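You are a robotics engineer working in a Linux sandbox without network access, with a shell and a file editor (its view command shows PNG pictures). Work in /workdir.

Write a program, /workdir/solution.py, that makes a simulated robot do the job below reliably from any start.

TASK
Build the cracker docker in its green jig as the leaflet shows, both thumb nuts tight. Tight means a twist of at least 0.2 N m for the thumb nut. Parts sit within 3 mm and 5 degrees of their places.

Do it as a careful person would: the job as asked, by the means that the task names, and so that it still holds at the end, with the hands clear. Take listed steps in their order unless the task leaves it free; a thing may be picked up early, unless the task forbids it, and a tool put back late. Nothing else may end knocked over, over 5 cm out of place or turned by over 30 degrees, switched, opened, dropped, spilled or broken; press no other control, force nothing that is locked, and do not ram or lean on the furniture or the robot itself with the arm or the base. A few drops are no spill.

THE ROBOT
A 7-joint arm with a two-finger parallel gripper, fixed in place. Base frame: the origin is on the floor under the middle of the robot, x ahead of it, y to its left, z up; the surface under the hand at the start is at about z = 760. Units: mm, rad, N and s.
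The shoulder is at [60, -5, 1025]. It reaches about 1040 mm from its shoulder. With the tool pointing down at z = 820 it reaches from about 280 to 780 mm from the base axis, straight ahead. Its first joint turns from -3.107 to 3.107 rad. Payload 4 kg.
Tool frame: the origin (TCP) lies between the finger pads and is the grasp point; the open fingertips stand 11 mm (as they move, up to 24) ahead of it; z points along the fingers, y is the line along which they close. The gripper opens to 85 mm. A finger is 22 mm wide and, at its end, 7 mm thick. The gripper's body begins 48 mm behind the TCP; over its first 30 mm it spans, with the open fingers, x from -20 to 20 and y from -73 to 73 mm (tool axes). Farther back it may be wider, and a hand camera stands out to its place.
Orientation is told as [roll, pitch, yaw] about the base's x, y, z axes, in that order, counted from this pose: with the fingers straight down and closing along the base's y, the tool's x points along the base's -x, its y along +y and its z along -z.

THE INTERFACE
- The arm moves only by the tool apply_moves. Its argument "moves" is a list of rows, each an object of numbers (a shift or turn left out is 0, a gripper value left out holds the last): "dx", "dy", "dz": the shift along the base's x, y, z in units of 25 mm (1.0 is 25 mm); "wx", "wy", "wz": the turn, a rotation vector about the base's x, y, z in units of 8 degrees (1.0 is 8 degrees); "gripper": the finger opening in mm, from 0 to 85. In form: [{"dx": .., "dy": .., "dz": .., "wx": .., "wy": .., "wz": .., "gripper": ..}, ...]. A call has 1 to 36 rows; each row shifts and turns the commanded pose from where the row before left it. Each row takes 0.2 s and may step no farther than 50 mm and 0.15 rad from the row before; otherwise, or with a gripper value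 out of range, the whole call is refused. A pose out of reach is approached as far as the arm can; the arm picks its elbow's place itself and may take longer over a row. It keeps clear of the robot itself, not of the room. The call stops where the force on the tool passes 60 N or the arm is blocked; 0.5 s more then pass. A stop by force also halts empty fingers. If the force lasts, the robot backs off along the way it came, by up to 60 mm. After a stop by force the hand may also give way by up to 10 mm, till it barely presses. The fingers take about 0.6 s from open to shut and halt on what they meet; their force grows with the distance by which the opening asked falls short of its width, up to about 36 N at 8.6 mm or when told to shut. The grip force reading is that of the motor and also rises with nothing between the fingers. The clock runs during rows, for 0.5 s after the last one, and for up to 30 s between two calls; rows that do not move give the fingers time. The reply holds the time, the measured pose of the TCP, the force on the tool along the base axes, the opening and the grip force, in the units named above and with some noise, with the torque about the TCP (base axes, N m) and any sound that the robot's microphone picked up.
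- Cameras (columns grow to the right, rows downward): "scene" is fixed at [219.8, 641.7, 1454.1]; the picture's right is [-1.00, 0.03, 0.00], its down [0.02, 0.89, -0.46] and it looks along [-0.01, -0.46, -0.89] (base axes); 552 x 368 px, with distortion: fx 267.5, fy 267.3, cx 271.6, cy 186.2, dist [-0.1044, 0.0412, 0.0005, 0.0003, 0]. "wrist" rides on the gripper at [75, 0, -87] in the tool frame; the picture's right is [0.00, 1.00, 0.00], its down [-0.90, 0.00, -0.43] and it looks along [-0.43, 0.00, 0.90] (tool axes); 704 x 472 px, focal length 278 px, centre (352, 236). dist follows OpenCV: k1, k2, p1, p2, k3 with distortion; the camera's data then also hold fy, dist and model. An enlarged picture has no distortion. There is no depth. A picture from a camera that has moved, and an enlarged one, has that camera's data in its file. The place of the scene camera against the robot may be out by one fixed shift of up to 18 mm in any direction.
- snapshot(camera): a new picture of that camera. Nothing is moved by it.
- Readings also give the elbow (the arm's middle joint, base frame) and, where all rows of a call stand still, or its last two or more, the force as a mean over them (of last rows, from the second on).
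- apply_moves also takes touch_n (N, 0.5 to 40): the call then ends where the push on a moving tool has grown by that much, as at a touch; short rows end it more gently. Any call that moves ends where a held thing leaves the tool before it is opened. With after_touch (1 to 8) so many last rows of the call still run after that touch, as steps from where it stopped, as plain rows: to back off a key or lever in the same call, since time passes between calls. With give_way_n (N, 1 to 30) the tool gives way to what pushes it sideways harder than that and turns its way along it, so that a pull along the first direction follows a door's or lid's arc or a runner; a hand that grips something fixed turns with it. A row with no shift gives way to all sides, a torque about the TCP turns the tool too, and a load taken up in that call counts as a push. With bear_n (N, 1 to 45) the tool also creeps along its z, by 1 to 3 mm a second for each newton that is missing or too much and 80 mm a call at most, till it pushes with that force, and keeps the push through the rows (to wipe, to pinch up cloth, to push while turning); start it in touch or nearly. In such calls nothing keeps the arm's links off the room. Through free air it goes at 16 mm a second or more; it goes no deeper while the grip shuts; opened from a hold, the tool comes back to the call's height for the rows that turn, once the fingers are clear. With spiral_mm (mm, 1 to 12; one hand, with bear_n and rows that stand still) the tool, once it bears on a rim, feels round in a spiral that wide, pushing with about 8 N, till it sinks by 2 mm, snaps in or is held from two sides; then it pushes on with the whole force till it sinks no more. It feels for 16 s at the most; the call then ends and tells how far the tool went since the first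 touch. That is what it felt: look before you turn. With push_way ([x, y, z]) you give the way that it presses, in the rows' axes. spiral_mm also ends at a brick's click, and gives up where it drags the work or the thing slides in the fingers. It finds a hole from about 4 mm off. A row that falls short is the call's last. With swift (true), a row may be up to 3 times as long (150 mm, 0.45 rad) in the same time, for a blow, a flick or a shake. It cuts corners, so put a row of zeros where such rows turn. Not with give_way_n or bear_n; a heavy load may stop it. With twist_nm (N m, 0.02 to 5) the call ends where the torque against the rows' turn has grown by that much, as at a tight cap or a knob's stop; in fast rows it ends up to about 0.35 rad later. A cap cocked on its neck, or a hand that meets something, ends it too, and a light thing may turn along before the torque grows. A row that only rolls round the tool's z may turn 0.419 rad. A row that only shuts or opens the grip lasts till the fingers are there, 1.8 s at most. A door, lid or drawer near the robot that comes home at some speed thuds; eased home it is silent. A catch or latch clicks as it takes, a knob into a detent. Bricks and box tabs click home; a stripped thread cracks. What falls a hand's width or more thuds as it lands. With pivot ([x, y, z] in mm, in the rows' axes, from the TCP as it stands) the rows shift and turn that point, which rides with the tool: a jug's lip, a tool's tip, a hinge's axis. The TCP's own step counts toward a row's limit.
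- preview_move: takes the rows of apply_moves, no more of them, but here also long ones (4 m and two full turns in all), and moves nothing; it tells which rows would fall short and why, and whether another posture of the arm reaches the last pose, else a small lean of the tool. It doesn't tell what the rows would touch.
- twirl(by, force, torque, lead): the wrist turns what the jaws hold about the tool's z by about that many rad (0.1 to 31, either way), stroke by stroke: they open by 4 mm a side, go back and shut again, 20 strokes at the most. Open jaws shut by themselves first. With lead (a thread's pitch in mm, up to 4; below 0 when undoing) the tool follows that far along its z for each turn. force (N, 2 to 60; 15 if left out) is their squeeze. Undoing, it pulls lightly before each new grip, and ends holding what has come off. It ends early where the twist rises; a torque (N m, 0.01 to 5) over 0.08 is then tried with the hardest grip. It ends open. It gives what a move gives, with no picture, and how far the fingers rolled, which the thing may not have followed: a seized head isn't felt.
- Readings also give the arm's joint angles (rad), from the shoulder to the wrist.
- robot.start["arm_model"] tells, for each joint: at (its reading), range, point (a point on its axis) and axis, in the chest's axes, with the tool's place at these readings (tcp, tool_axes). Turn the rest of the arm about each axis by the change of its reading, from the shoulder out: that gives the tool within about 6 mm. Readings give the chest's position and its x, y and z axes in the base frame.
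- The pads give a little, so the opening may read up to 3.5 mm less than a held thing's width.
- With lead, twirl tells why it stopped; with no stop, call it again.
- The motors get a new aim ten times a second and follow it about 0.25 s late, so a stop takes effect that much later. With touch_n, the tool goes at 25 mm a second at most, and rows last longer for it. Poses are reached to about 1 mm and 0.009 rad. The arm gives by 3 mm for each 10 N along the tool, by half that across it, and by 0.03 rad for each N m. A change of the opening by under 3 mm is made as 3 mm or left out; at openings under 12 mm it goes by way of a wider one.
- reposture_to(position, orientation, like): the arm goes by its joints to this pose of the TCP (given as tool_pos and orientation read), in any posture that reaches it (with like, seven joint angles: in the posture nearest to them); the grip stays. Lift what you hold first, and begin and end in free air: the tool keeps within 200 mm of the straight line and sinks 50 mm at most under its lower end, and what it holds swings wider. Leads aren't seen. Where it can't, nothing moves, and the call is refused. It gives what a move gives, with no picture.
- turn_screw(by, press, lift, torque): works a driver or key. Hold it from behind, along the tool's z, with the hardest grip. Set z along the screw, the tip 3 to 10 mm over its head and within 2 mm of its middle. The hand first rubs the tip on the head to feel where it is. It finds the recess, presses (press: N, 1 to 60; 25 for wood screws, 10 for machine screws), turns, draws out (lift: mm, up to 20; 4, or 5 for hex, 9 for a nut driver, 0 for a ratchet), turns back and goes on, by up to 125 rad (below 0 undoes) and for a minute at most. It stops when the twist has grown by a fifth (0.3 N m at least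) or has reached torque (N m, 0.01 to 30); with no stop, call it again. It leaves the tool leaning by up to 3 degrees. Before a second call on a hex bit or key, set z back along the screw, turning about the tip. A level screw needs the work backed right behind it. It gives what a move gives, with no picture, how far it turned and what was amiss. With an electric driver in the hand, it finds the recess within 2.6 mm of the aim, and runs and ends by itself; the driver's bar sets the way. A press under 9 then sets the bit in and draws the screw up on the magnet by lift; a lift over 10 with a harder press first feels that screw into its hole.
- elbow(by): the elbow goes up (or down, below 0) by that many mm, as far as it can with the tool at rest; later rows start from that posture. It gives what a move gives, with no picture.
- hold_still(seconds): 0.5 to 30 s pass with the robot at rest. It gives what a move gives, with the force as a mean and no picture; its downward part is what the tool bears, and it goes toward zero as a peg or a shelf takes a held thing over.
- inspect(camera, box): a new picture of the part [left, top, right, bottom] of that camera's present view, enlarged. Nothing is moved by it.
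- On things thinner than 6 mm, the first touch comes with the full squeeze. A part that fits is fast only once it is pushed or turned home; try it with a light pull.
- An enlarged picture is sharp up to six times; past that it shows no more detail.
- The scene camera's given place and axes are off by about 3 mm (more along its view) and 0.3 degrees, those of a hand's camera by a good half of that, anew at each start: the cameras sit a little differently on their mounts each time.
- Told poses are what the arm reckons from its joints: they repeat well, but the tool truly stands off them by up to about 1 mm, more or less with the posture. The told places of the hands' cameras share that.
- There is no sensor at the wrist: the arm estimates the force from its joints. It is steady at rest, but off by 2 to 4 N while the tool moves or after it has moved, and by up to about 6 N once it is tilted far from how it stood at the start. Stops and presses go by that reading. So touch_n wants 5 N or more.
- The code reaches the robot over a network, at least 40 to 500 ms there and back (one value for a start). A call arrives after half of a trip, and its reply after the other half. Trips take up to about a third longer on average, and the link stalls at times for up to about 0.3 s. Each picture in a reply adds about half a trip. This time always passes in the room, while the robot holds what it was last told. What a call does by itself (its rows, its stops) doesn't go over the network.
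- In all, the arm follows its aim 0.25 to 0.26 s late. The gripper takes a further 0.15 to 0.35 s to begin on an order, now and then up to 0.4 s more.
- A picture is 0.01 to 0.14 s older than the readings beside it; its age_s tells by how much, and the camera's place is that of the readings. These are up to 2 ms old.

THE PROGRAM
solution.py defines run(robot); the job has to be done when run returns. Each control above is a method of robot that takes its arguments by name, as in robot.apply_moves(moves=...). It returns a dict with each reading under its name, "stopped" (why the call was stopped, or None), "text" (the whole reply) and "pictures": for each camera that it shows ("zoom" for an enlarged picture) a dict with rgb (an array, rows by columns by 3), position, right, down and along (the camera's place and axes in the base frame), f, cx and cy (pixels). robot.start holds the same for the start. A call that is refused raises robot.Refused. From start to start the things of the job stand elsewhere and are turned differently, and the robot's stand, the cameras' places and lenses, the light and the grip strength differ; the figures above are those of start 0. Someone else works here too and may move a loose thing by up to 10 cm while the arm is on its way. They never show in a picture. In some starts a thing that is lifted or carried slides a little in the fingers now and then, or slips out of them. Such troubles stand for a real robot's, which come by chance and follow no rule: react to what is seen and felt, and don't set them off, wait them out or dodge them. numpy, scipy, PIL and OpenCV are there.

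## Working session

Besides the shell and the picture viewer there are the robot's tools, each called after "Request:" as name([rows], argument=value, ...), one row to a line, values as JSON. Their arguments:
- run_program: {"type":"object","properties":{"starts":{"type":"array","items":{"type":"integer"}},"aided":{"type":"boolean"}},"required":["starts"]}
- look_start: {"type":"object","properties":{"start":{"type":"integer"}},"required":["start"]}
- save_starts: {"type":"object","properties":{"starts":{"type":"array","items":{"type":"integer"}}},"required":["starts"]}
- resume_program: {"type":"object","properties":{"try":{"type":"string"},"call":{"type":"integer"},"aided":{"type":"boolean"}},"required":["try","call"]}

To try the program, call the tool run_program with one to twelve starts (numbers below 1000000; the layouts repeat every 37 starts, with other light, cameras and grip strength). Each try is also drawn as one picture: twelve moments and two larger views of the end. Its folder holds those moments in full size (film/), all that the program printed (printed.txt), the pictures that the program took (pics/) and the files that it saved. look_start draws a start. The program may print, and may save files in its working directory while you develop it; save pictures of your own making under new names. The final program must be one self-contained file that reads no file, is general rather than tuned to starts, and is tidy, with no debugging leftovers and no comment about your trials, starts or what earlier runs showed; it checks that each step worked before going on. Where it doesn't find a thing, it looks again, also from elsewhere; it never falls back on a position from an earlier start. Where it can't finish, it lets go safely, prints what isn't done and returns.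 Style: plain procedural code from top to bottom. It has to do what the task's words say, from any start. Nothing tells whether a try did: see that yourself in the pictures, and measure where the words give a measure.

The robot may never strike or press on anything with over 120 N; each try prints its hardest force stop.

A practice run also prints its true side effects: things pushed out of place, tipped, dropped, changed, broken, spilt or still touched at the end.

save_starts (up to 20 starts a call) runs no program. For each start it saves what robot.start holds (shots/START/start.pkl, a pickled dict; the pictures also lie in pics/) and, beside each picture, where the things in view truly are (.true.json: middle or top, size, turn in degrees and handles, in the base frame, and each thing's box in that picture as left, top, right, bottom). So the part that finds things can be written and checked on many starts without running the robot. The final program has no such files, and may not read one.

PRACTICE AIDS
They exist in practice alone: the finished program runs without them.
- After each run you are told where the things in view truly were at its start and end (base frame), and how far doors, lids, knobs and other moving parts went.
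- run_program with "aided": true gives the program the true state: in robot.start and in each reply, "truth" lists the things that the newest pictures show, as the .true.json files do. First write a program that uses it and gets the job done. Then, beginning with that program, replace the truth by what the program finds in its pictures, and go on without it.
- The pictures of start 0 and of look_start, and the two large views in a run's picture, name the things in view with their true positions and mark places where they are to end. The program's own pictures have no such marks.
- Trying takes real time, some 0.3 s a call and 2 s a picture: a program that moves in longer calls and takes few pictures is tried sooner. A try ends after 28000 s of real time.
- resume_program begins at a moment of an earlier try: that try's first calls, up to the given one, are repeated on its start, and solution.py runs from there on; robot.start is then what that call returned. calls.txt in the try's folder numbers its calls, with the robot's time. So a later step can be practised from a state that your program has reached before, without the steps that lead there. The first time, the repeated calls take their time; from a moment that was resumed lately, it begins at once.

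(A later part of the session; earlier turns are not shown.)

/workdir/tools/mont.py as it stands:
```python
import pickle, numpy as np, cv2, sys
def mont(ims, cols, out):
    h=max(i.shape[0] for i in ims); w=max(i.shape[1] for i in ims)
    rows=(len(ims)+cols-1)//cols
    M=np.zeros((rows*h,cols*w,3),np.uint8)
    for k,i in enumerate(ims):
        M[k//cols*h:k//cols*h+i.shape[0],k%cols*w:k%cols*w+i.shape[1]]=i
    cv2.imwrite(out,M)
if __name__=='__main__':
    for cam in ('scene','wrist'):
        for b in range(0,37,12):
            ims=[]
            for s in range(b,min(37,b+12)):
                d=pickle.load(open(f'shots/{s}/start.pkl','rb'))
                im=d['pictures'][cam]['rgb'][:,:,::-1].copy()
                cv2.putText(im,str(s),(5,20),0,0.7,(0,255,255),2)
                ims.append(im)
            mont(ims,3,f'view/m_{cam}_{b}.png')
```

```bash
cd /workdir; cat > tools/mz.py <<'E'
import sys,glob,cv2,numpy as np,os
sys.path.insert(0,'tools')
from mont import mont
# usage: mz.py out cols scale files...
out,cols,sc=sys.argv[1],int(sys.argv[2]),float(sys.argv[3])
ims=[]
for f in sys.argv[4:]:
    im=cv2.resize(cv2.imread(f),None,fx=sc,fy=sc,interpolation=cv2.INTER_AREA)
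    cv2.putText(im,os.path.basename(f)[:-4],(5,18),0,0.55,(0,255,255),2); ims.append(im)
mont(ims,cols,out)
E
F=($(ls runs/007_start0/pics/*zoom.png)); python3 tools/mz.py view/a.png 3 0.9 ${F[@]:0:11}; python3 tools/mz.py view/b.png 3 0.9 ${F[@]:11:12}
```

```text
(no output)
```

View /workdir/view/a.png

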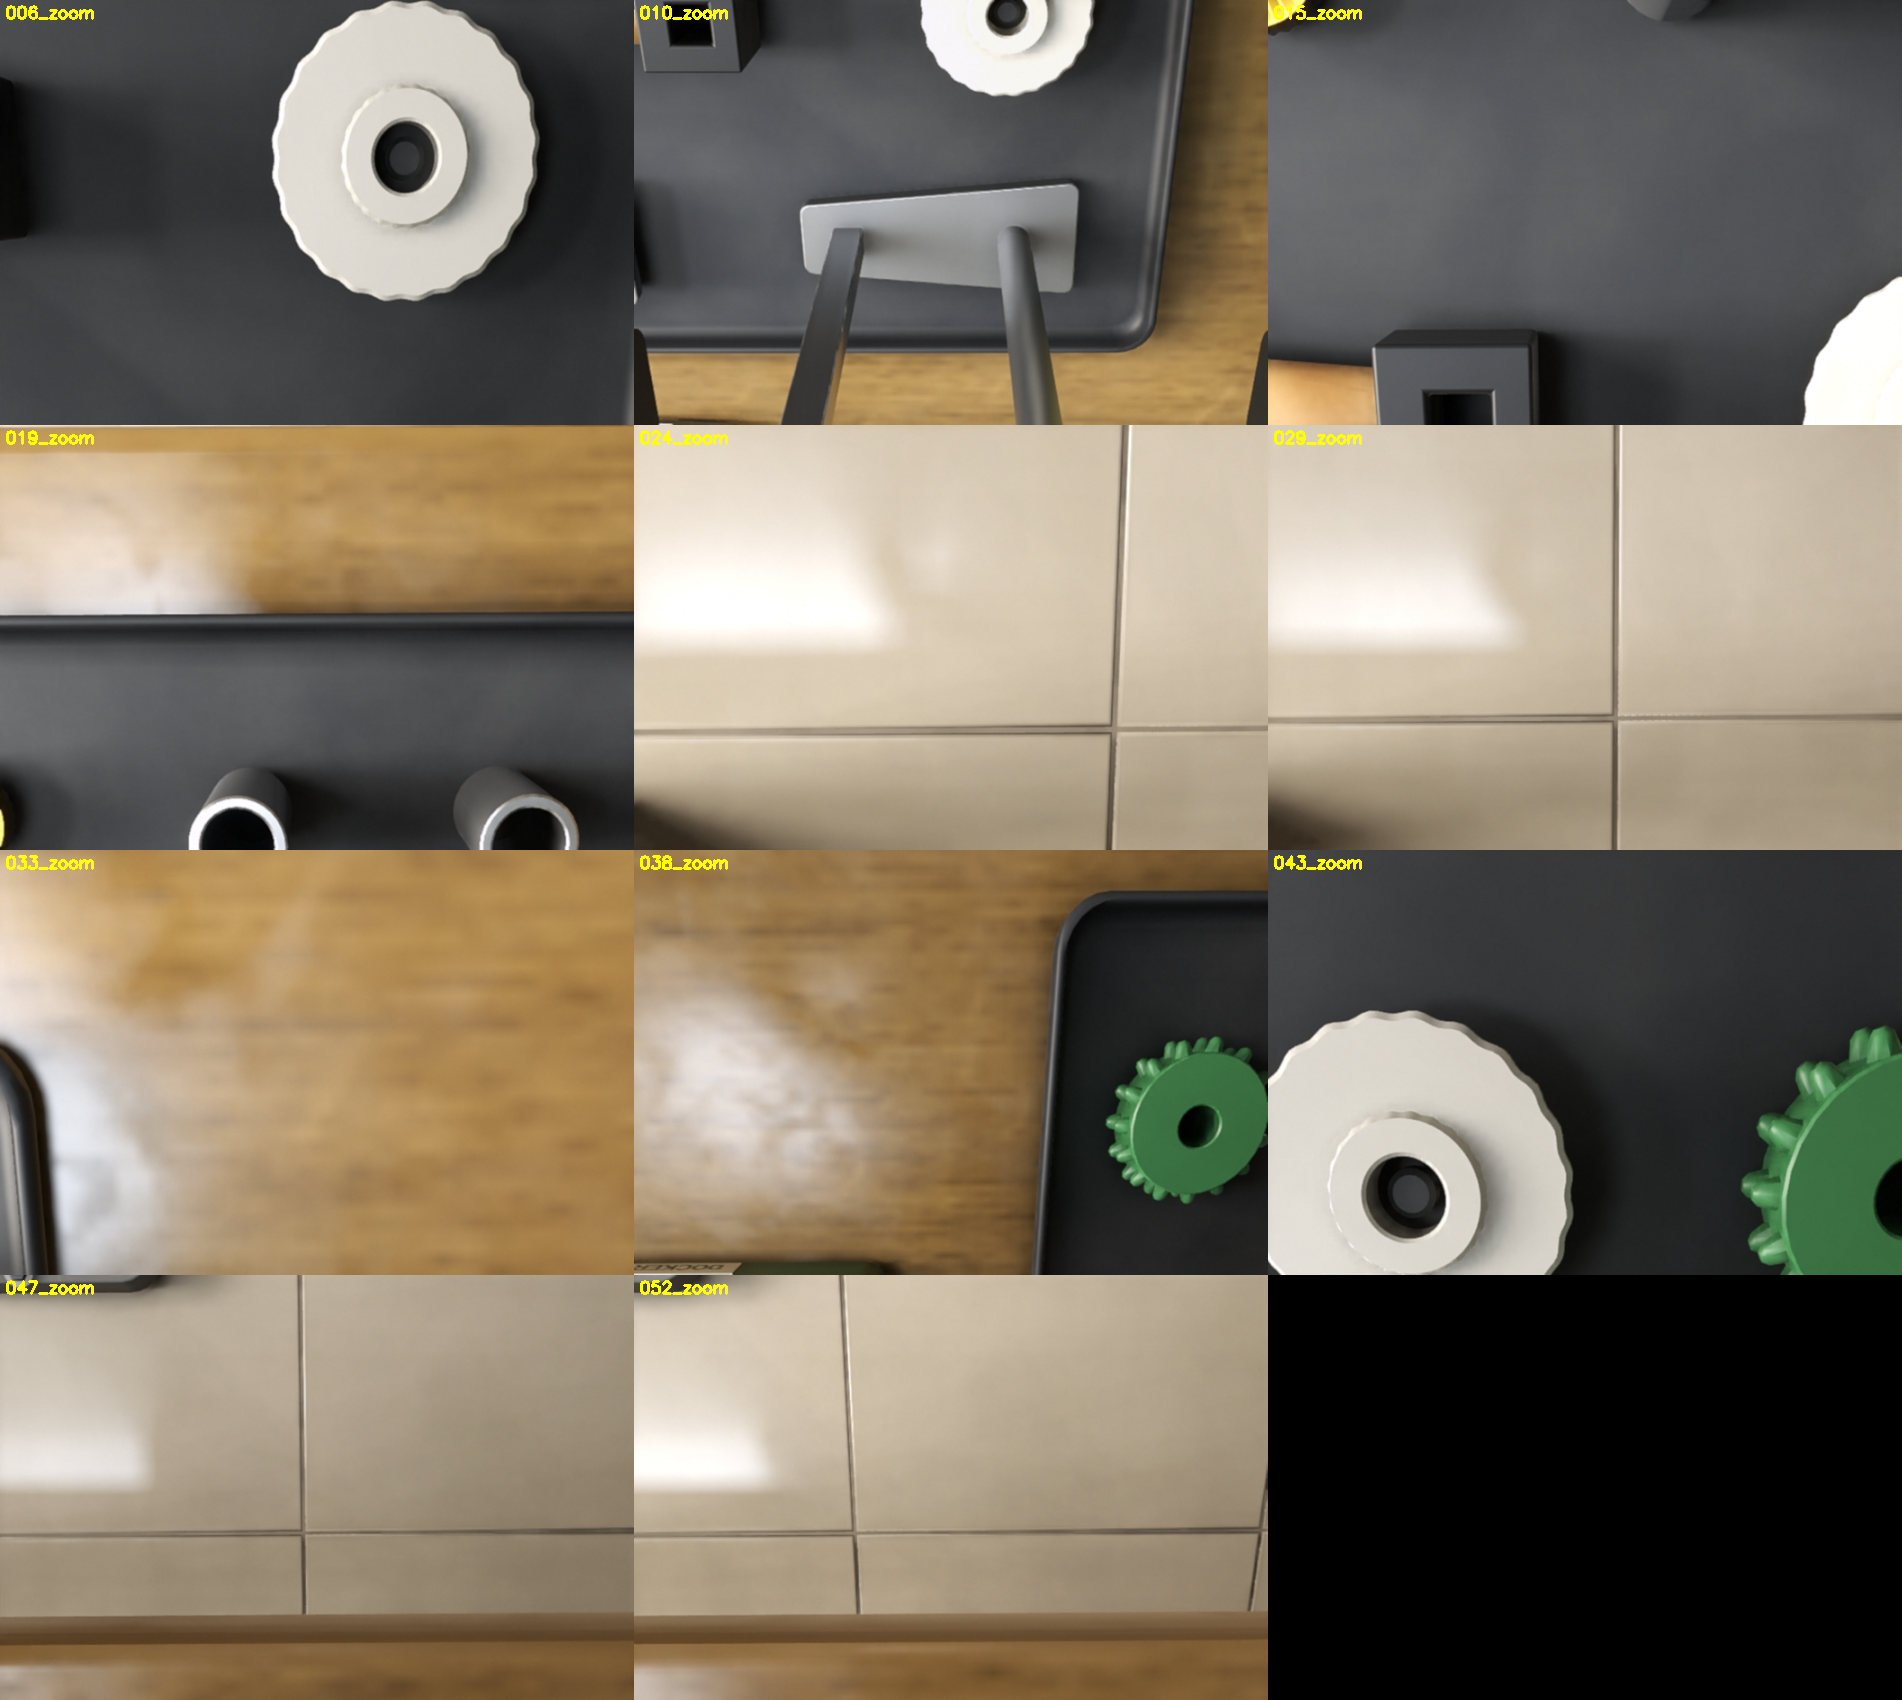

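View /workdir/view/b.png

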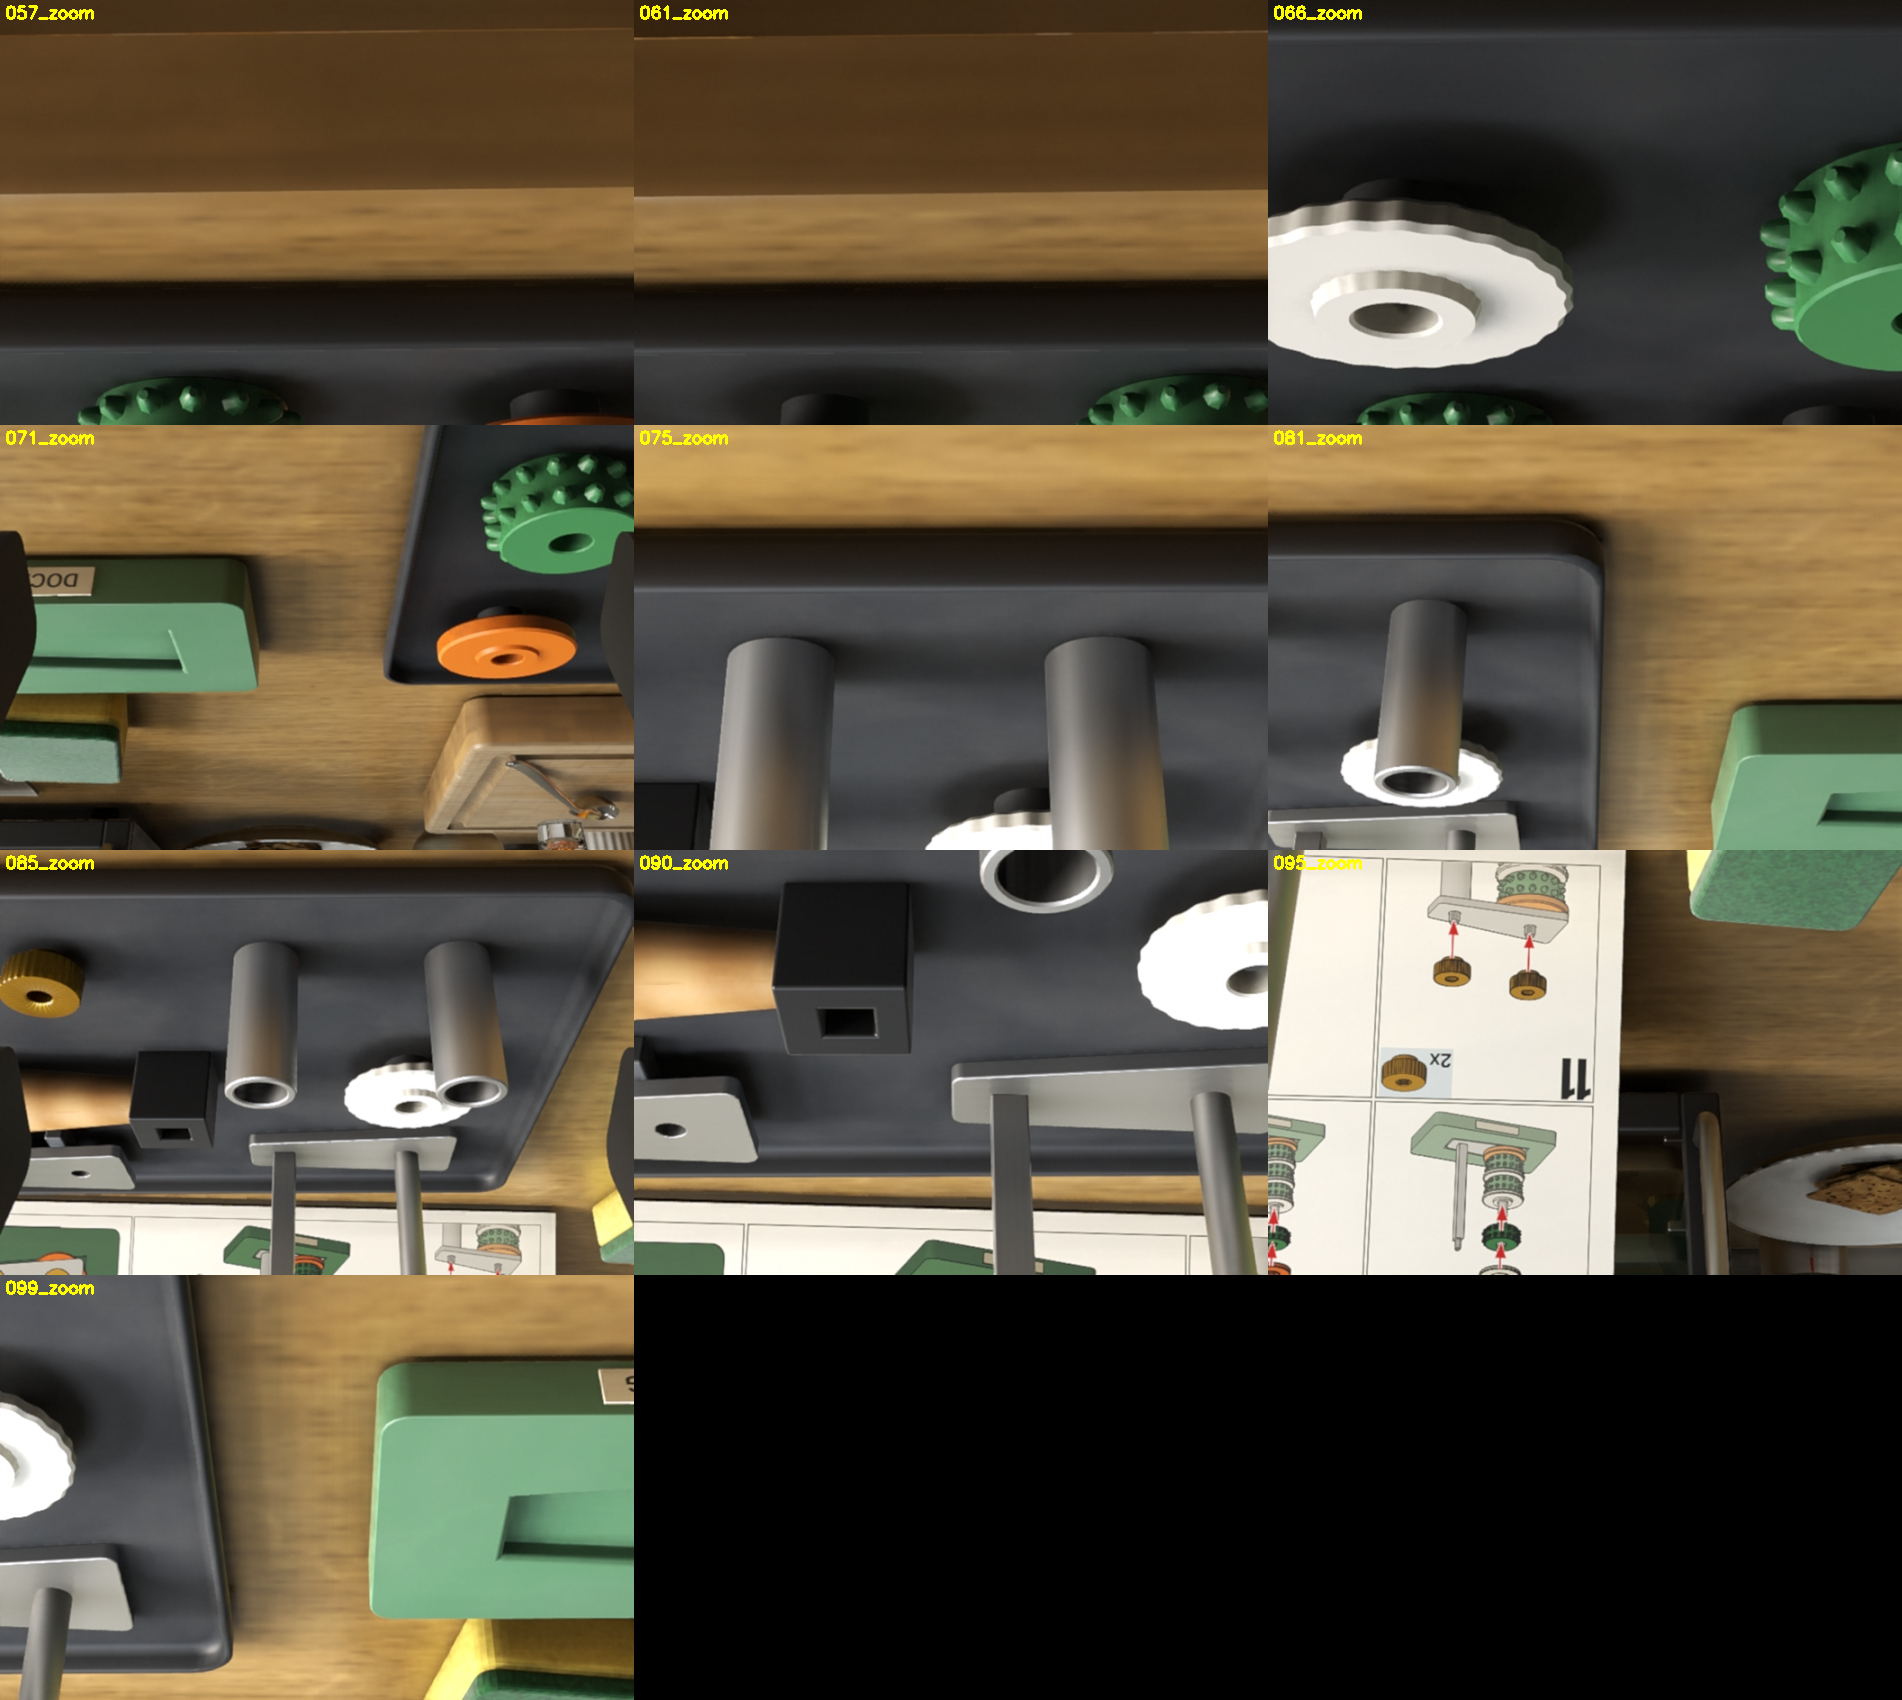

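```bash
cd /workdir; for f in runs/007_start0/pics/*zoom.json; do echo $f $(python3 -c "import json;j=json.load(open('$f'));print(j['position'],j['along'],j['f'],j['cx'],j['cy'])"); done; head -12 runs/007_start0/calls.txt
```

```text
runs/007_start0/pics/006_zoom.json [594.3, 216.8, 1046.8] [0.3063, 0.3043, -0.902] 1312.5 352.0 856.5
runs/007_start0/pics/010_zoom.json [545.1, 167.7, 1047.1] [0.306, 0.3038, -0.9023] 960.4 352.0 233.1
runs/007_start0/pics/015_zoom.json [599.0, 145.2, 1046.2] [0.308, 0.306, -0.9008] 1429.4 352.0 911.7
runs/007_start0/pics/019_zoom.json [515.0, 108.7, 1045.9] [0.308, 0.3055, -0.901] 1143.6 352.0 776.7
runs/007_start0/pics/024_zoom.json [446.0, 65.1, 946.1] [0.3081, 0.3055, -0.901] 1661.9 352.0 1021.7
runs/007_start0/pics/029_zoom.json [392.4, 117.4, 946.0] [0.3083, 0.3048, -0.9011] 1417.8 352.0 906.3
runs/007_start0/pics/033_zoom.json [410.8, 213.4, 1045.8] [0.3086, 0.3049, -0.901] 1609.0 352.0 996.6
runs/007_start0/pics/038_zoom.json [299.5, 371.5, 965.9] [0.309, 0.3045, -0.9009] 613.8 352.0 520.8
runs/007_start0/pics/043_zoom.json [166.7, 506.3, 925.5] [0.3087, 0.3049, -0.901] 959.7 352.0 689.7
runs/007_start0/pics/047_zoom.json [92.6, 432.7, 925.7] [0.3093, 0.3049, -0.9008] 959.7 352.0 689.7
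runs/007_start0/pics/052_zoom.json [34.6, 490.8, 925.8] [0.3094, 0.3057, -0.9005] 959.7 352.0 689.7
runs/007_start0/pics/057_zoom.json [-83.5, 373.2, 854.3] [0.5765, 0.5708, -0.5847] 1437.8 352.0 -28.4
runs/007_start0/pics/061_zoom.json [-25.9, 314.4, 854.4] [0.5761, 0.5709, -0.5849] 1437.8 352.0 -28.4
runs/007_start0/pics/066_zoom.json [40.7, 381.0, 864.4] [0.5762, 0.5702, -0.5856] 1546.8 352.0 -10.9
runs/007_start0/pics/071_zoom.json [153.6, 226.5, 899.3] [0.5744, 0.5699, -0.5875] 922.6 352.0 -9.3
runs/007_start0/pics/075_zoom.json [335.4, -43.8, 899.2] [0.5752, 0.5669, -0.5897] 1661.9 352.0 -28.1
runs/007_start0/pics/081_zoom.json [278.3, 1.3, 926.6] [0.5672, 0.5691, -0.5953] 1271.0 352.0 64.0
runs/007_start0/pics/085_zoom.json [375.4, -27.5, 924.3] [0.5766, 0.5647, -0.5905] 941.2 352.0 89.0
runs/007_start0/pics/090_zoom.json [459.8, 8.6, 934.4] [0.5767, 0.5645, -0.5906] 1328.5 352.0 81.3
runs/007_start0/pics/095_zoom.json [368.1, 141.6, 1014.1] [0.5755, 0.5667, -0.5897] 1390.8 352.0 -92.0
runs/007_start0/pics/099_zoom.json [339.1, 113.5, 964.6] [0.576, 0.5662, -0.5896] 1343.1 352.0 232.9
1 2.0 s apply_moves
2 2.8 s apply_moves
3 4.9 s apply_moves
4 6.1 s apply_moves
5 6.2 s inspect
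6 7.0 s apply_moves
7 8.0 s apply_moves
8 9.2 s apply_moves
9 9.3 s inspect
10 10.2 s apply_moves
11 11.9 s apply_moves
12 13.1 s apply_moves
```

```bash
cd /workdir; cat > tools/kin.py <<'E'
import numpy as np, pickle, json
from scipy.spatial.transform import Rotation as Rot
R0=np.diag([-1.,1.,-1.])
def rot(roll=0,pitch=0,yaw=0):
    return Rot.from_euler('xyz',[roll,pitch,yaw]).as_matrix()@R0
def load(s):
    d=pickle.load(open(f'/workdir/shots/{s}/start.pkl','rb'))
    T={}
    for c in ('scene','wrist'):
        for t in json.load(open(f'/workdir/shots/{s}/pics/000_{c}.true.json'))['things']:
            T[(t['name'],tuple(t['centre']))]=t
    return d,list(T.values())
def fk(d,q):
    m=d['arm_model']; R=np.eye(3); t=np.zeros(3); pts=[];axs=[]
    for i in range(7):
        a=np.array(m['axis'][i]); a/=np.linalg.norm(a); p=np.array(m['point'][i])
        pts.append(R@p+t); axs.append(R@a)
        Q=Rot.from_rotvec(a*(q[i]-m['at'][i])).as_matrix()
        t=t+R@(p-Q@p); R=R@Q
    c=np.array(d['chest position'])
    return R@m['tcp']+t+c, R@np.array(m['tool_axes']).T, np.array(pts)+c, np.array(axs)
if __name__=='__main__':
    d,T=load(0)
    p,R,pts,axs=fk(d,np.zeros(7)); np.set_printoptions(precision=3,suppress=True)
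    print(p);print(R);print(pts);print(axs)
    for s in range(37):
        d,T=load(s)
        sh=np.array([60,0])
        o={}
        for t in T:
            c=np.array(t['centre'][:2])-sh
            o.setdefault(''.join(w[0] for w in t['name'].split()),[]).append((np.hypot(*c),np.degrees(np.arctan2(c[1],c[0]))))
        print(s,d['chest position'],np.round(d['arm_model']['point'][1]),d['joint angles'],' '.join('%s %d-%d'%(k,min(a for a,b in v),max(a for a,b in v)) if len(v)>1 else '%s %d@%d'%(k,*v[0]) for k,v in o.items()))
E
python3 tools/kin.py
```

```text
[  60.131    1.246 2069.193]
[[-1.  0. -0.]
 [-0. -1. -0.]
 [-0. -0.  1.]]
[[  60.2      0.     896.3  ]
 [  60.249   -5.415 1024.7  ]
 [  60.15   -11.784 1235.065]
 [  60.224   -5.393 1445.397]
 [  60.183    0.956 1653.794]
 [  60.215    1.125 1759.691]
 [  60.175    1.265 1927.092]]
[[ 0.  0.  1.]
 [-0.  1.  0.]
 [ 0.  0. -1.]
 [-0.  1.  0.]
 [ 0.  0. -1.]
 [-0.  1.  0.]
 [ 0.  0. -1.]]
0 [0.2, 0.0, 1024.7] [60. -5.  0.] [-0.084, 0.546, -0.688, 1.386, 0.346, 1.335, 2.527] dj 558@43 df 651@24 gw 585-618 pd 486-699 fw 521-653 ss 486-516 dh 633@10 cp 723@12 tn 558@7
1 [-0.1, 0.0, 1024.7] [57. -4.  0.] [-0.579, 0.417, -1.143, 1.499, 0.38, 1.47, 2.573] dj 508@48 df 596@25 gw 558-645 pd 470-711 fw 509-654 ss 431-463 dh 582@10 cp 671@12 tn 507@7
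2 [0.1, -0.1, 1024.8] [65. -3.  0.] [1.044, 0.26, 0.117, 1.388, -0.031, 1.496, 2.215] dj 560@45 df 698@25 gw 633-674 pd 536-754 fw 575-706 ss 532-559 dh 676@13 cp 766@14 tn 598@10
3 [-0.1, -0.2, 1024.9] [64. -4.  0.] [0.775, 0.288, -0.049, 1.604, 0.016, 1.251, 2.313] dj 420@40 df 559@20 gw 479-517 pd 380-593 fw 414-545 ss 396-432 dh 554@5 cp 641@7 tn 482@0
4 [0.0, 0.1, 1024.8] [57. -4.  0.] [-0.588, 0.4, -1.08, 1.532, 0.356, 1.421, 2.627] dj 470@39 df 604@22 gw 554-610 pd 459-684 fw 501-633 ss 441-474 dh 592@8 cp 681@10 tn 519@4
5 [-0.1, -0.0, 1024.8] [57. -5.  0.] [-0.536, 0.41, -1.176, 1.386, 0.375, 1.587, 2.538] dj 596@8 df 659@-12 gw 644-706 pd 552-780 fw 570-728 ss 490-511 dh 623@-25 cp 713@-25 tn 543@-28
6 [-0.1, -0.1, 1025.0] [65. -0.  0.] [1.47, 0.213, -0.426, 1.569, 0.089, 1.379, 1.239] dj 558@48 df 635@28 gw 639-658 pd 539-742 fw 547-700 ss 468-493 dh 607@14 cp 697@15 tn 529@12
7 [-0.1, 0.0, 1024.6] [63. -4.  0.] [0.682, 0.386, -0.138, 1.496, 0.052, 1.265, 2.316] dj 491@60 df 565@36 gw 613-672 pd 520-747 fw 477-696 ss 398-410 dh 517@21 cp 608@21 tn 437@19
8 [-0.1, -0.2, 1025.0] [57. -5.  0.] [-0.531, 0.429, -1.19, 1.461, 0.398, 1.515, 2.492] dj 558@48 df 635@28 gw 604-688 pd 516-756 fw 547-699 ss 468-493 dh 607@14 cp 697@15 tn 529@12
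9 [-0.0, 0.1, 1024.9] [64. -3.  0.] [0.949, 0.29, -0.021, 1.548, 0.005, 1.304, 2.169] dj 607@43 df 700@26 gw 624-639 pd 524-724 fw 553-682 ss 532-556 dh 669@13 cp 760@14 tn 591@11
10 [0.1, 0.0, 1024.7] [65. -3.  0.] [1.058, 0.302, -0.016, 1.536, 0.005, 1.304, 2.066] dj 513@54 df 625@32 gw 611-680 pd 520-752 fw 537-699 ss 458-479 dh 592@18 cp 683@19 tn 513@15
11 [0.1, 0.0, 1024.8] [64. -3.  0.] [0.88, 0.288, -0.03, 1.576, 0.009, 1.276, 2.232] dj 561@38 df 671@20 gw 590-607 pd 504-680 fw 521-647 ss 508-540 dh 659@7 cp 748@9 tn 584@4
12 [-0.1, -0.1, 1024.9] [65. -0.  0.] [1.499, 0.136, -0.033, 1.518, 0.005, 1.487, 1.607] dj 453@44 df 590@26 gw 547-587 pd 449-665 fw 486-617 ss 424-453 dh 570@11 cp 660@13 tn 495@8
13 [-0.1, 0.2, 1025.0] [64. -3.  0.] [0.887, 0.264, -0.045, 1.431, 0.012, 1.447, 2.21] dj 555@47 df 683@29 gw 672-713 pd 575-793 fw 596-746 ss 516-538 dh 650@16 cp 741@17 tn 572@14
14 [-0.2, -0.2, 1025.0] [65. -1.  0.] [1.468, 0.339, 0.0, 1.4, 0.0, 1.401, 1.674] dj 554@35 df 716@22 gw 619-644 pd 540-710 fw 556-679 ss 553-585 dh 703@9 cp 792@11 tn 628@6
15 [0.0, -0.1, 1024.6] [57. -4.  0.] [-0.576, 0.401, -1.145, 1.428, 0.365, 1.541, 2.594] dj 507@43 df 605@22 gw 530-597 pd 436-668 fw 482-614 ss 441-474 dh 592@8 cp 681@10 tn 519@4
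16 [-0.1, -0.0, 1024.8] [65. -0.  0.] [1.478, 0.351, -0.016, 1.452, 0.007, 1.337, 1.648] dj 505@53 df 635@28 gw 637-667 pd 538-748 fw 547-703 ss 468-493 dh 607@14 cp 697@15 tn 529@12
17 [-0.2, 0.0, 1024.7] [63. -5.  0.] [0.51, 0.237, -0.162, 1.375, 0.038, 1.532, 2.475] dj 502@43 df 663@23 gw 618-658 pd 521-737 fw 558-690 ss 498-525 dh 640@10 cp 731@11 tn 564@7
18 [0.1, -0.2, 1024.8] [58. -5.  0.] [-0.483, 0.522, -1.089, 1.368, 0.457, 1.52, 2.573] dj 464@48 df 593@26 gw 562-628 pd 469-701 fw 505-648 ss 428-455 dh 572@11 cp 661@13 tn 496@8
19 [0.0, 0.0, 1024.7] [64. -3.  0.] [0.977, 0.243, -0.044, 1.59, 0.01, 1.311, 2.121] dj 558@43 df 651@24 gw 586-591 pd 485-677 fw 510-638 ss 486-516 dh 633@10 cp 723@12 tn 558@7
20 [-0.0, 0.1, 1024.7] [64. -3.  0.] [0.934, 0.26, 0.012, 1.396, -0.002, 1.489, 2.22] dj 464@51 df 593@25 gw 577-639 pd 484-713 fw 505-661 ss 428-461 dh 581@10 cp 669@12 tn 507@6
21 [-0.1, -0.1, 1024.7] [62. -5.  0.] [0.298, 0.463, -0.389, 1.171, 0.169, 1.538, 2.487] dj 524@59 df 565@38 gw 617-706 pd 531-773 fw 479-716 ss 398-407 dh 510@23 cp 602@23 tn 429@21
22 [0.0, 0.2, 1024.7] [64. -4.  0.] [0.775, 0.291, -0.049, 1.62, 0.014, 1.23, 2.314] dj 513@54 df 581@31 gw 560-642 pd 471-711 fw 493-654 ss 413-431 dh 542@17 cp 634@17 tn 463@14
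23 [0.0, 0.1, 1024.9] [65. -2.  0.] [1.171, 0.415, 0.0, 1.381, 0.0, 1.346, 1.97] dj 476@41 df 604@22 gw 515-543 pd 415-623 fw 447-577 ss 441-474 dh 592@8 cp 681@10 tn 519@4
24 [-0.1, -0.2, 1024.8] [58. -5.  0.] [-0.473, 0.597, -1.136, 1.389, 0.538, 1.487, 2.505] dj 507@43 df 606@22 gw 564-572 pd 462-657 fw 488-616 ss 443-477 dh 597@8 cp 685@10 tn 523@4
25 [0.0, 0.3, 1024.7] [65. -1.  0.] [1.438, 0.36, 0.01, 1.356, -0.007, 1.426, 1.716] dj 566@39 df 722@22 gw 630-640 pd 529-726 fw 556-685 ss 557-587 dh 704@10 cp 794@11 tn 628@7
26 [-0.0, 0.1, 1024.9] [65. -2.  0.] [1.25, 0.096, -0.021, 1.56, 0.005, 1.48, 1.878] dj 588@41 df 698@25 gw 637-642 pd 540-725 fw 562-689 ss 532-559 dh 676@13 cp 766@14 tn 598@10
27 [-0.1, -0.2, 1024.9] [58. -5.  0.] [-0.367, 0.377, -1.011, 1.405, 0.318, 1.534, 2.519] dj 475@40 df 605@22 gw 541-589 pd 443-664 fw 483-615 ss 441-474 dh 592@8 cp 681@10 tn 519@4
28 [0.2, 0.1, 1024.8] [64. -3.  0.] [0.976, 0.316, -0.026, 1.613, 0.009, 1.213, 2.138] dj 607@43 df 700@26 gw 635-661 pd 536-743 fw 569-700 ss 533-560 dh 674@13 cp 764@14 tn 596@11
29 [-0.1, 0.0, 1024.7] [65. -0.  0.] [1.543, 0.326, 0.157, 1.372, -0.051, 1.447, 1.754] dj 416@59 df 514@38 gw 532-626 pd 446-690 fw 428-632 ss 347-358 dh 466@21 cp 557@21 tn 385@19
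30 [0.0, -0.0, 1024.9] [65.  0.  0.] [1.63, 0.325, -0.002, 1.59, 0.0, 1.227, 1.51] dj 566@39 df 716@22 gw 652-653 pd 551-740 fw 575-702 ss 553-585 dh 703@9 cp 792@11 tn 628@6
31 [0.0, 0.0, 1024.7] [64. -3.  0.] [0.876, 0.276, 0.003, 1.543, -0.002, 1.323, 2.271] dj 538@48 df 637@29 gw 626-667 pd 529-745 fw 549-698 ss 469-489 dh 600@15 cp 692@16 tn 521@13
32 [0.0, 0.1, 1024.9] [56. -4.  0.] [-0.784, 0.506, -1.527, 1.567, 0.506, 1.552, 2.395] dj 572@48 df 672@33 gw 668-691 pd 568-774 fw 584-731 ss 504-521 dh 629@21 cp 720@21 tn 549@19
33 [-0.0, -0.1, 1024.8] [60. -5.  0.] [0.063, 0.276, -0.571, 1.471, 0.148, 1.438, 2.505] dj 464@55 df 525@30 gw 525-626 pd 440-688 fw 437-628 ss 358-381 dh 495@14 cp 586@15 tn 418@10
34 [-0.0, -0.1, 1024.7] [65.  0.  0.] [1.663, 0.171, -0.016, 1.621, 0.002, 1.351, 1.463] dj 504@41 df 649@24 gw 575-615 pd 477-694 fw 515-646 ss 484-512 dh 629@11 cp 719@12 tn 553@8
35 [-0.1, 0.1, 1024.7] [65. -3.  0.] [1.073, 0.298, -0.014, 1.517, 0.005, 1.326, 2.053] dj 563@54 df 684@29 gw 661-716 pd 567-791 fw 596-742 ss 516-539 dh 651@16 cp 741@17 tn 573@14
36 [-0.1, 0.2, 1024.8] [65. -1.  0.] [1.302, 0.283, -0.063, 1.559, 0.017, 1.3, 1.775] dj 476@58 df 588@27 gw 564-639 pd 474-710 fw 501-655 ss 422-447 dh 562@12 cp 653@13 tn 486@9
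```

```bash
cd /workdir; cat > tools/base.py <<'E'
import numpy as np, cv2
from scipy.spatial.transform import Rotation as Rot
R0=np.diag([-1.,1.,-1.])
D=np.radians
S={}
def hand(h,t=0.):
    return Rot.from_euler('ZY',[h,-t]).as_matrix()@np.diag([1.,-1,-1])
def note(r):
    S['p']=np.array(r['tool_pos'],float); S['R']=Rot.from_euler('xyz',r['orientation']).as_matrix()@R0; S['r']=r
    return r
def init(robot):
    note(robot.start); S['g']=85.; S['h']=np.pi; S['t']=0.
def rows_to(p,h,t,step,astep=0.14):
    Rs=hand(S['h'],S['t'])
    n=max(1,int(np.ceil(np.linalg.norm(p-S['p'])/step)),int(np.ceil((np.hypot(h-S['h'],t-S['t'])+0.01)/astep)))
    rows=[];Rp=S['R']
    for k in range(1,n+1):
        Rk=hand(S['h']+(h-S['h'])*k/n,S['t']+(t-S['t'])*k/n)
        w=Rot.from_matrix(Rk@Rp.T).as_rotvec(); Rp=Rk
        rows.append(dict(zip(('dx','dy','dz','wx','wy','wz'),[float(v) for v in np.r_[(p-S['p'])/n/25,np.degrees(w)/8]]),gripper=S['g']))
    return rows
def go(robot,p=None,h=None,t=None,g=None,step=40.,still=1,**kw):
    p=S['p'].copy() if p is None else np.array(p,float); h=S['h'] if h is None else h; t=S['t'] if t is None else t
    if g is not None: S['g']=g
    rows=rows_to(p,h,t,step)+[{'gripper':S['g']}]*still
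    while rows:
        r=note(robot.apply_moves(moves=rows[:36],**kw)); rows=rows[36:]
    S['h']=h;S['t']=t
    print('go',np.round(p,1),round(np.degrees(h)),round(np.degrees(t)),'err',np.round(S['p']-p,2),np.round(Rot.from_matrix(S['R']@hand(h,t).T).as_rotvec(),4),'F',r['contact_force'],'op',r['opening'],r['grasp_force'],r['stopped'] or '')
    return r
def proj(pic,P):
    d=np.asarray(P,float)-pic['position']
    z=d@pic['along']
    return np.stack([pic['cx']+pic['f']*(d@pic['right'])/z,pic['cy']+pic['f']*(d@pic['down'])/z],-1)
def cam_now():
    R=S['R']; 
    return dict(position=S['p']+R@[75,0,-87],right=R@[0,1,0],down=R@[-.9041,0,-.4273],along=R@[-.4273,0,.9041],f=278.2,cx=352,cy=236)
def zoom(robot,P,half):
    c=cam_now(); u,v=proj(c,P); d=(np.array(P)-c['position'])@c['along']
    h=min(236,max(39.5,half*278.2/d)); w=h*704/472
    u=np.clip(u,w,704-w); v=np.clip(v,h,472-h)
    return robot.inspect(camera='wrist',box=[float(u-w),float(v-h),float(u+w),float(v+h)])['pictures']['zoom']
def scene_zoom(robot,P,half):
    c=robot.start['pictures']['scene']; u,v=proj(c,P); d=(np.array(P)-c['position'])@c['along']
    h=min(184,max(31,half*c['f']/d)); w=h*1.5
    u=np.clip(u,w,552-w); v=np.clip(v,h,368-h)
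    return robot.inspect(camera='scene',box=[float(u-w),float(v-h),float(u+w),float(v+h)])['pictures']['zoom']
E
cat tools/base.py > solution.py; cat >> solution.py <<'E'
def run(robot):
    init(robot)
    H=D(45); fw=np.array([np.cos(H),np.sin(H),0])
    def view(P,z,half,back=0,t=D(25)):
        P=np.array(P,float)
        c=hand(H,t)@[75,0,-87]
        q=P-c-fw*back; q[2]=z
        if z>S['p'][2]+5: go(robot,[*S['p'][:2],z],still=0)
        go(robot,[*q[:2],S['p'][2]],H,t,still=0)
        go(robot,q,still=1)
        zoom(robot,P,half)
    go(robot,[519,157,960],H,D(25))
    view([653,269,770],960,45)
    view([653,269,905],960,35,back=90,t=D(55))
    view([766,156,779],960,40,t=D(30))
    view([766,156,779],850,40,t=D(30))
    view([682,120,779],850,50)
    view([613,76,779],840,20)
    view([560,129,814],850,20)
    view([467,382,780],860,65)
    view([334,517,783],830,32)
    view([260,444,783],830,32)
    view([202,502,783],830,32)
    view([467,382,775],850,50,back=150,t=D(60))
    view([613,76,772],850,20,back=200,t=D(70))
    view([334,517,775],850,20,back=200,t=D(70))
    go(robot,[330,450,1100],D(45),D(70))
    go(robot,[260,500,1120],D(90),D(90))
    scene_zoom(robot,[260,430,1120],110)
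    R=Rot.from_rotvec([0,D(90),0])
    rows=[{'wy':90/8/12,'gripper':56}]*12+[{}]*3
    note(robot.apply_moves(moves=rows))
    scene_zoom(robot,[260,430,1120],110)
E
```

```text
(no output)
```

Request:
run_program(starts=[0], aided=true)

```text
start 0: the program crashed; ended at 43 s after 39 calls; force stops 0; side effects: none; picture: runs/008_start0/film.png
truly, at the start (base frame, mm): docker jig middle [467.0, 382.0, 770.0], turned -45.0 degrees; docker frame middle [653.0, 269.0, 839.0], turned -45.0 degrees; guide wheel middle [87.0, 618.0, 778.0], turned -45.0 degrees; pin drum middle [144.0, 560.0, 774.0], turned -45.0 degrees; fluted wheel middle [202.0, 502.0, 778.0], turned -45.0 degrees; pin drum middle [260.0, 444.0, 774.0], turned -45.0 degrees; fluted wheel middle [218.0, 634.0, 778.0], turned -45.0 degrees; pin drum middle [160.0, 692.0, 774.0], turned -45.0 degrees; fluted wheel middle [578.0, 224.0, 778.0], turned -45.0 degrees; pin drum middle [276.0, 575.0, 774.0], turned -45.0 degrees; guide wheel middle [334.0, 517.0, 778.0], turned -45.0 degrees; spacer sleeve middle [514.0, 175.0, 789.0], turned -45.0 degrees; spacer sleeve middle [560.0, 129.0, 789.0], turned -45.0 degrees; docker handle middle [682.0, 120.0, 779.0], turned -45.0 degrees; cheek plate middle [766.0, 156.0, 776.0], turned -45.0 degrees; thumb nut middle [613.0, 76.0, 771.0], turned -45.0 degrees
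truly, at the end (base frame, mm): docker jig middle [467.0, 382.0, 770.0], turned -45.0 degrees; docker frame middle [653.0, 269.0, 839.0], turned -45.0 degrees; guide wheel middle [87.0, 618.0, 778.0], turned -45.0 degrees; pin drum middle [144.0, 560.0, 774.0], turned -45.0 degrees; fluted wheel middle [202.0, 502.0, 778.0], turned -45.0 degrees; pin drum middle [260.0, 444.0, 774.0], turned -45.0 degrees; fluted wheel middle [218.0, 634.0, 778.0], turned -45.0 degrees; pin drum middle [160.0, 692.0, 774.0], turned -45.0 degrees; fluted wheel middle [578.0, 224.0, 778.0], turned -45.0 degrees; pin drum middle [276.0, 575.0, 774.0], turned -45.0 degrees; guide wheel middle [334.0, 517.0, 778.0], turned -45.0 degrees; spacer sleeve middle [514.0, 175.0, 789.0], turned -45.0 degrees; spacer sleeve middle [560.0, 129.0, 789.0], turned -45.0 degrees; docker handle middle [682.0, 120.0, 779.0], turned -45.0 degrees; cheek plate middle [766.0, 156.0, 776.0], turned -45.0 degrees; thumb nut middle [613.0, 76.0, 771.0], turned -45.0 degrees
5 25 err [ 0.47 -0.43 -1.1 ] [0.0023 0.0041 0.0023] F [1.2, 2.3, 0.6] op 85.3 0.1 
go [591.4  53.5 850. ] 45 25 err [-0.7 -0.1  0.1] [ 0.0027 -0.0053  0.0013] F [1.6, 1.7, -1.5] op 85.3 0.1 
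go [537.9 106.9 850.1] 45 25 err [-0.13  0.07  0.4 ] [ 0.0003  0.0036 -0.0025] F [0.3, 2.1, -0.3] op 85.3 0.1 
go [537.9 106.9 850. ] 45 25 err [-0.13 -0.23  0.3 ] [ 0.0003  0.0036 -0.0025] F [0.5, 1.9, -0.2] op 85.3 0.0 
go [537.8 106.7 860. ] 45 25 err [-0.1  0.3 -0.1] [ 0.     -0.0052 -0.0015] F [3.3, 1.4, 0.9] op 85.3 0.0 
go [444.9 359.9 859.9] 45 25 err [ 0.37 -0.23 -0.2 ] [-0.0092  0.0054  0.0039] F [2.9, -0.1, 1.8] op 85.3 0.1 
go [444.9 359.9 860. ] 45 25 err [ 0.07 -0.53 -0.3 ] [ 0.0059 -0.0021 -0.0045] F [3.1, 0.7, -0.1] op 85.3 0.1 
go [311.9 494.9 859.7] 45 25 err [ 0.27  0.57 -0.2 ] [-0.0047 -0.0043  0.0022] F [1.6, 2.0, -1.2] op 85.3 0.1 
go [311.9 494.9 830. ] 45 25 err [-0.13 -0.33  0.7 ] [0.0057 0.0033 0.0032] F [1.3, -0.3, -0.7] op 85.3 0.0 
go [237.9 421.9 830.7] 45 25 err [-0.53  0.07  0.4 ] [ 0.0021 -0.0059  0.0019] F [2.2, 0.5, 0.6] op 85.3 0.2 
go [237.9 421.9 830. ] 45 25 err [ 0.27  0.27 -0.3 ] [-0.0011  0.0036  0.002 ] F [1.4, 1.8, -0.8] op 85.3 0.0 
go [179.9 479.9 829.7] 45 25 err [-0.03 -0.23 -0.9 ] [-0.0036  0.0011 -0.0086] F [0.7, 1.9, 0.3] op 85.3 0.2 
go [179.9 479.9 830. ] 45 25 err [0.27 0.27 0.6 ] [-0.0024  0.0024  0.0022] F [2.6, 2.3, -1.7] op 85.3 0.1 
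go [180.2 480.2 850. ] 45 25 err [-0.4 -0.7  0.1] [0.0058 0.0006 0.0023] F [3.7, 2.0, 0.8] op 85.3 0.1 
go [387.7 302.7 850.1] 45 60 err [-80.79  69.71  -0.2 ] [-0.1708  0.1718 -0.0058] F [3.7, 1.2, -0.7] op 85.3 0.0 
Traceback (most recent call last):
  File "solution.py", line 71, in run
    view([467,382,775],850,50,back=150,t=D(60))
    ~~~~^^^^^^^^^^^^^^^^^^^^^^^^^^^^^^^^^^^^^^^
  File "solution.py", line 57, in view
    go(robot,q,still=1)
    ~~^^^^^^^^^^^^^^^^^
  File "solution.py", line 27, in go
    r=note(robot.apply_moves(moves=rows[:36],**kw)); rows=rows[36:]
           ~~~~~~~~~~~~~~~~~^^^^^^^^^^^^^^^^^^^^^^
Refused: row 1 steps farther than a row can; nothing moved
```

```bash
cd /workdir; F=($(ls runs/008_start0/pics/*zoom.png)); python3 tools/mz.py view/a.png 4 0.7 ${F[@]}
```

```text
(no output)
```

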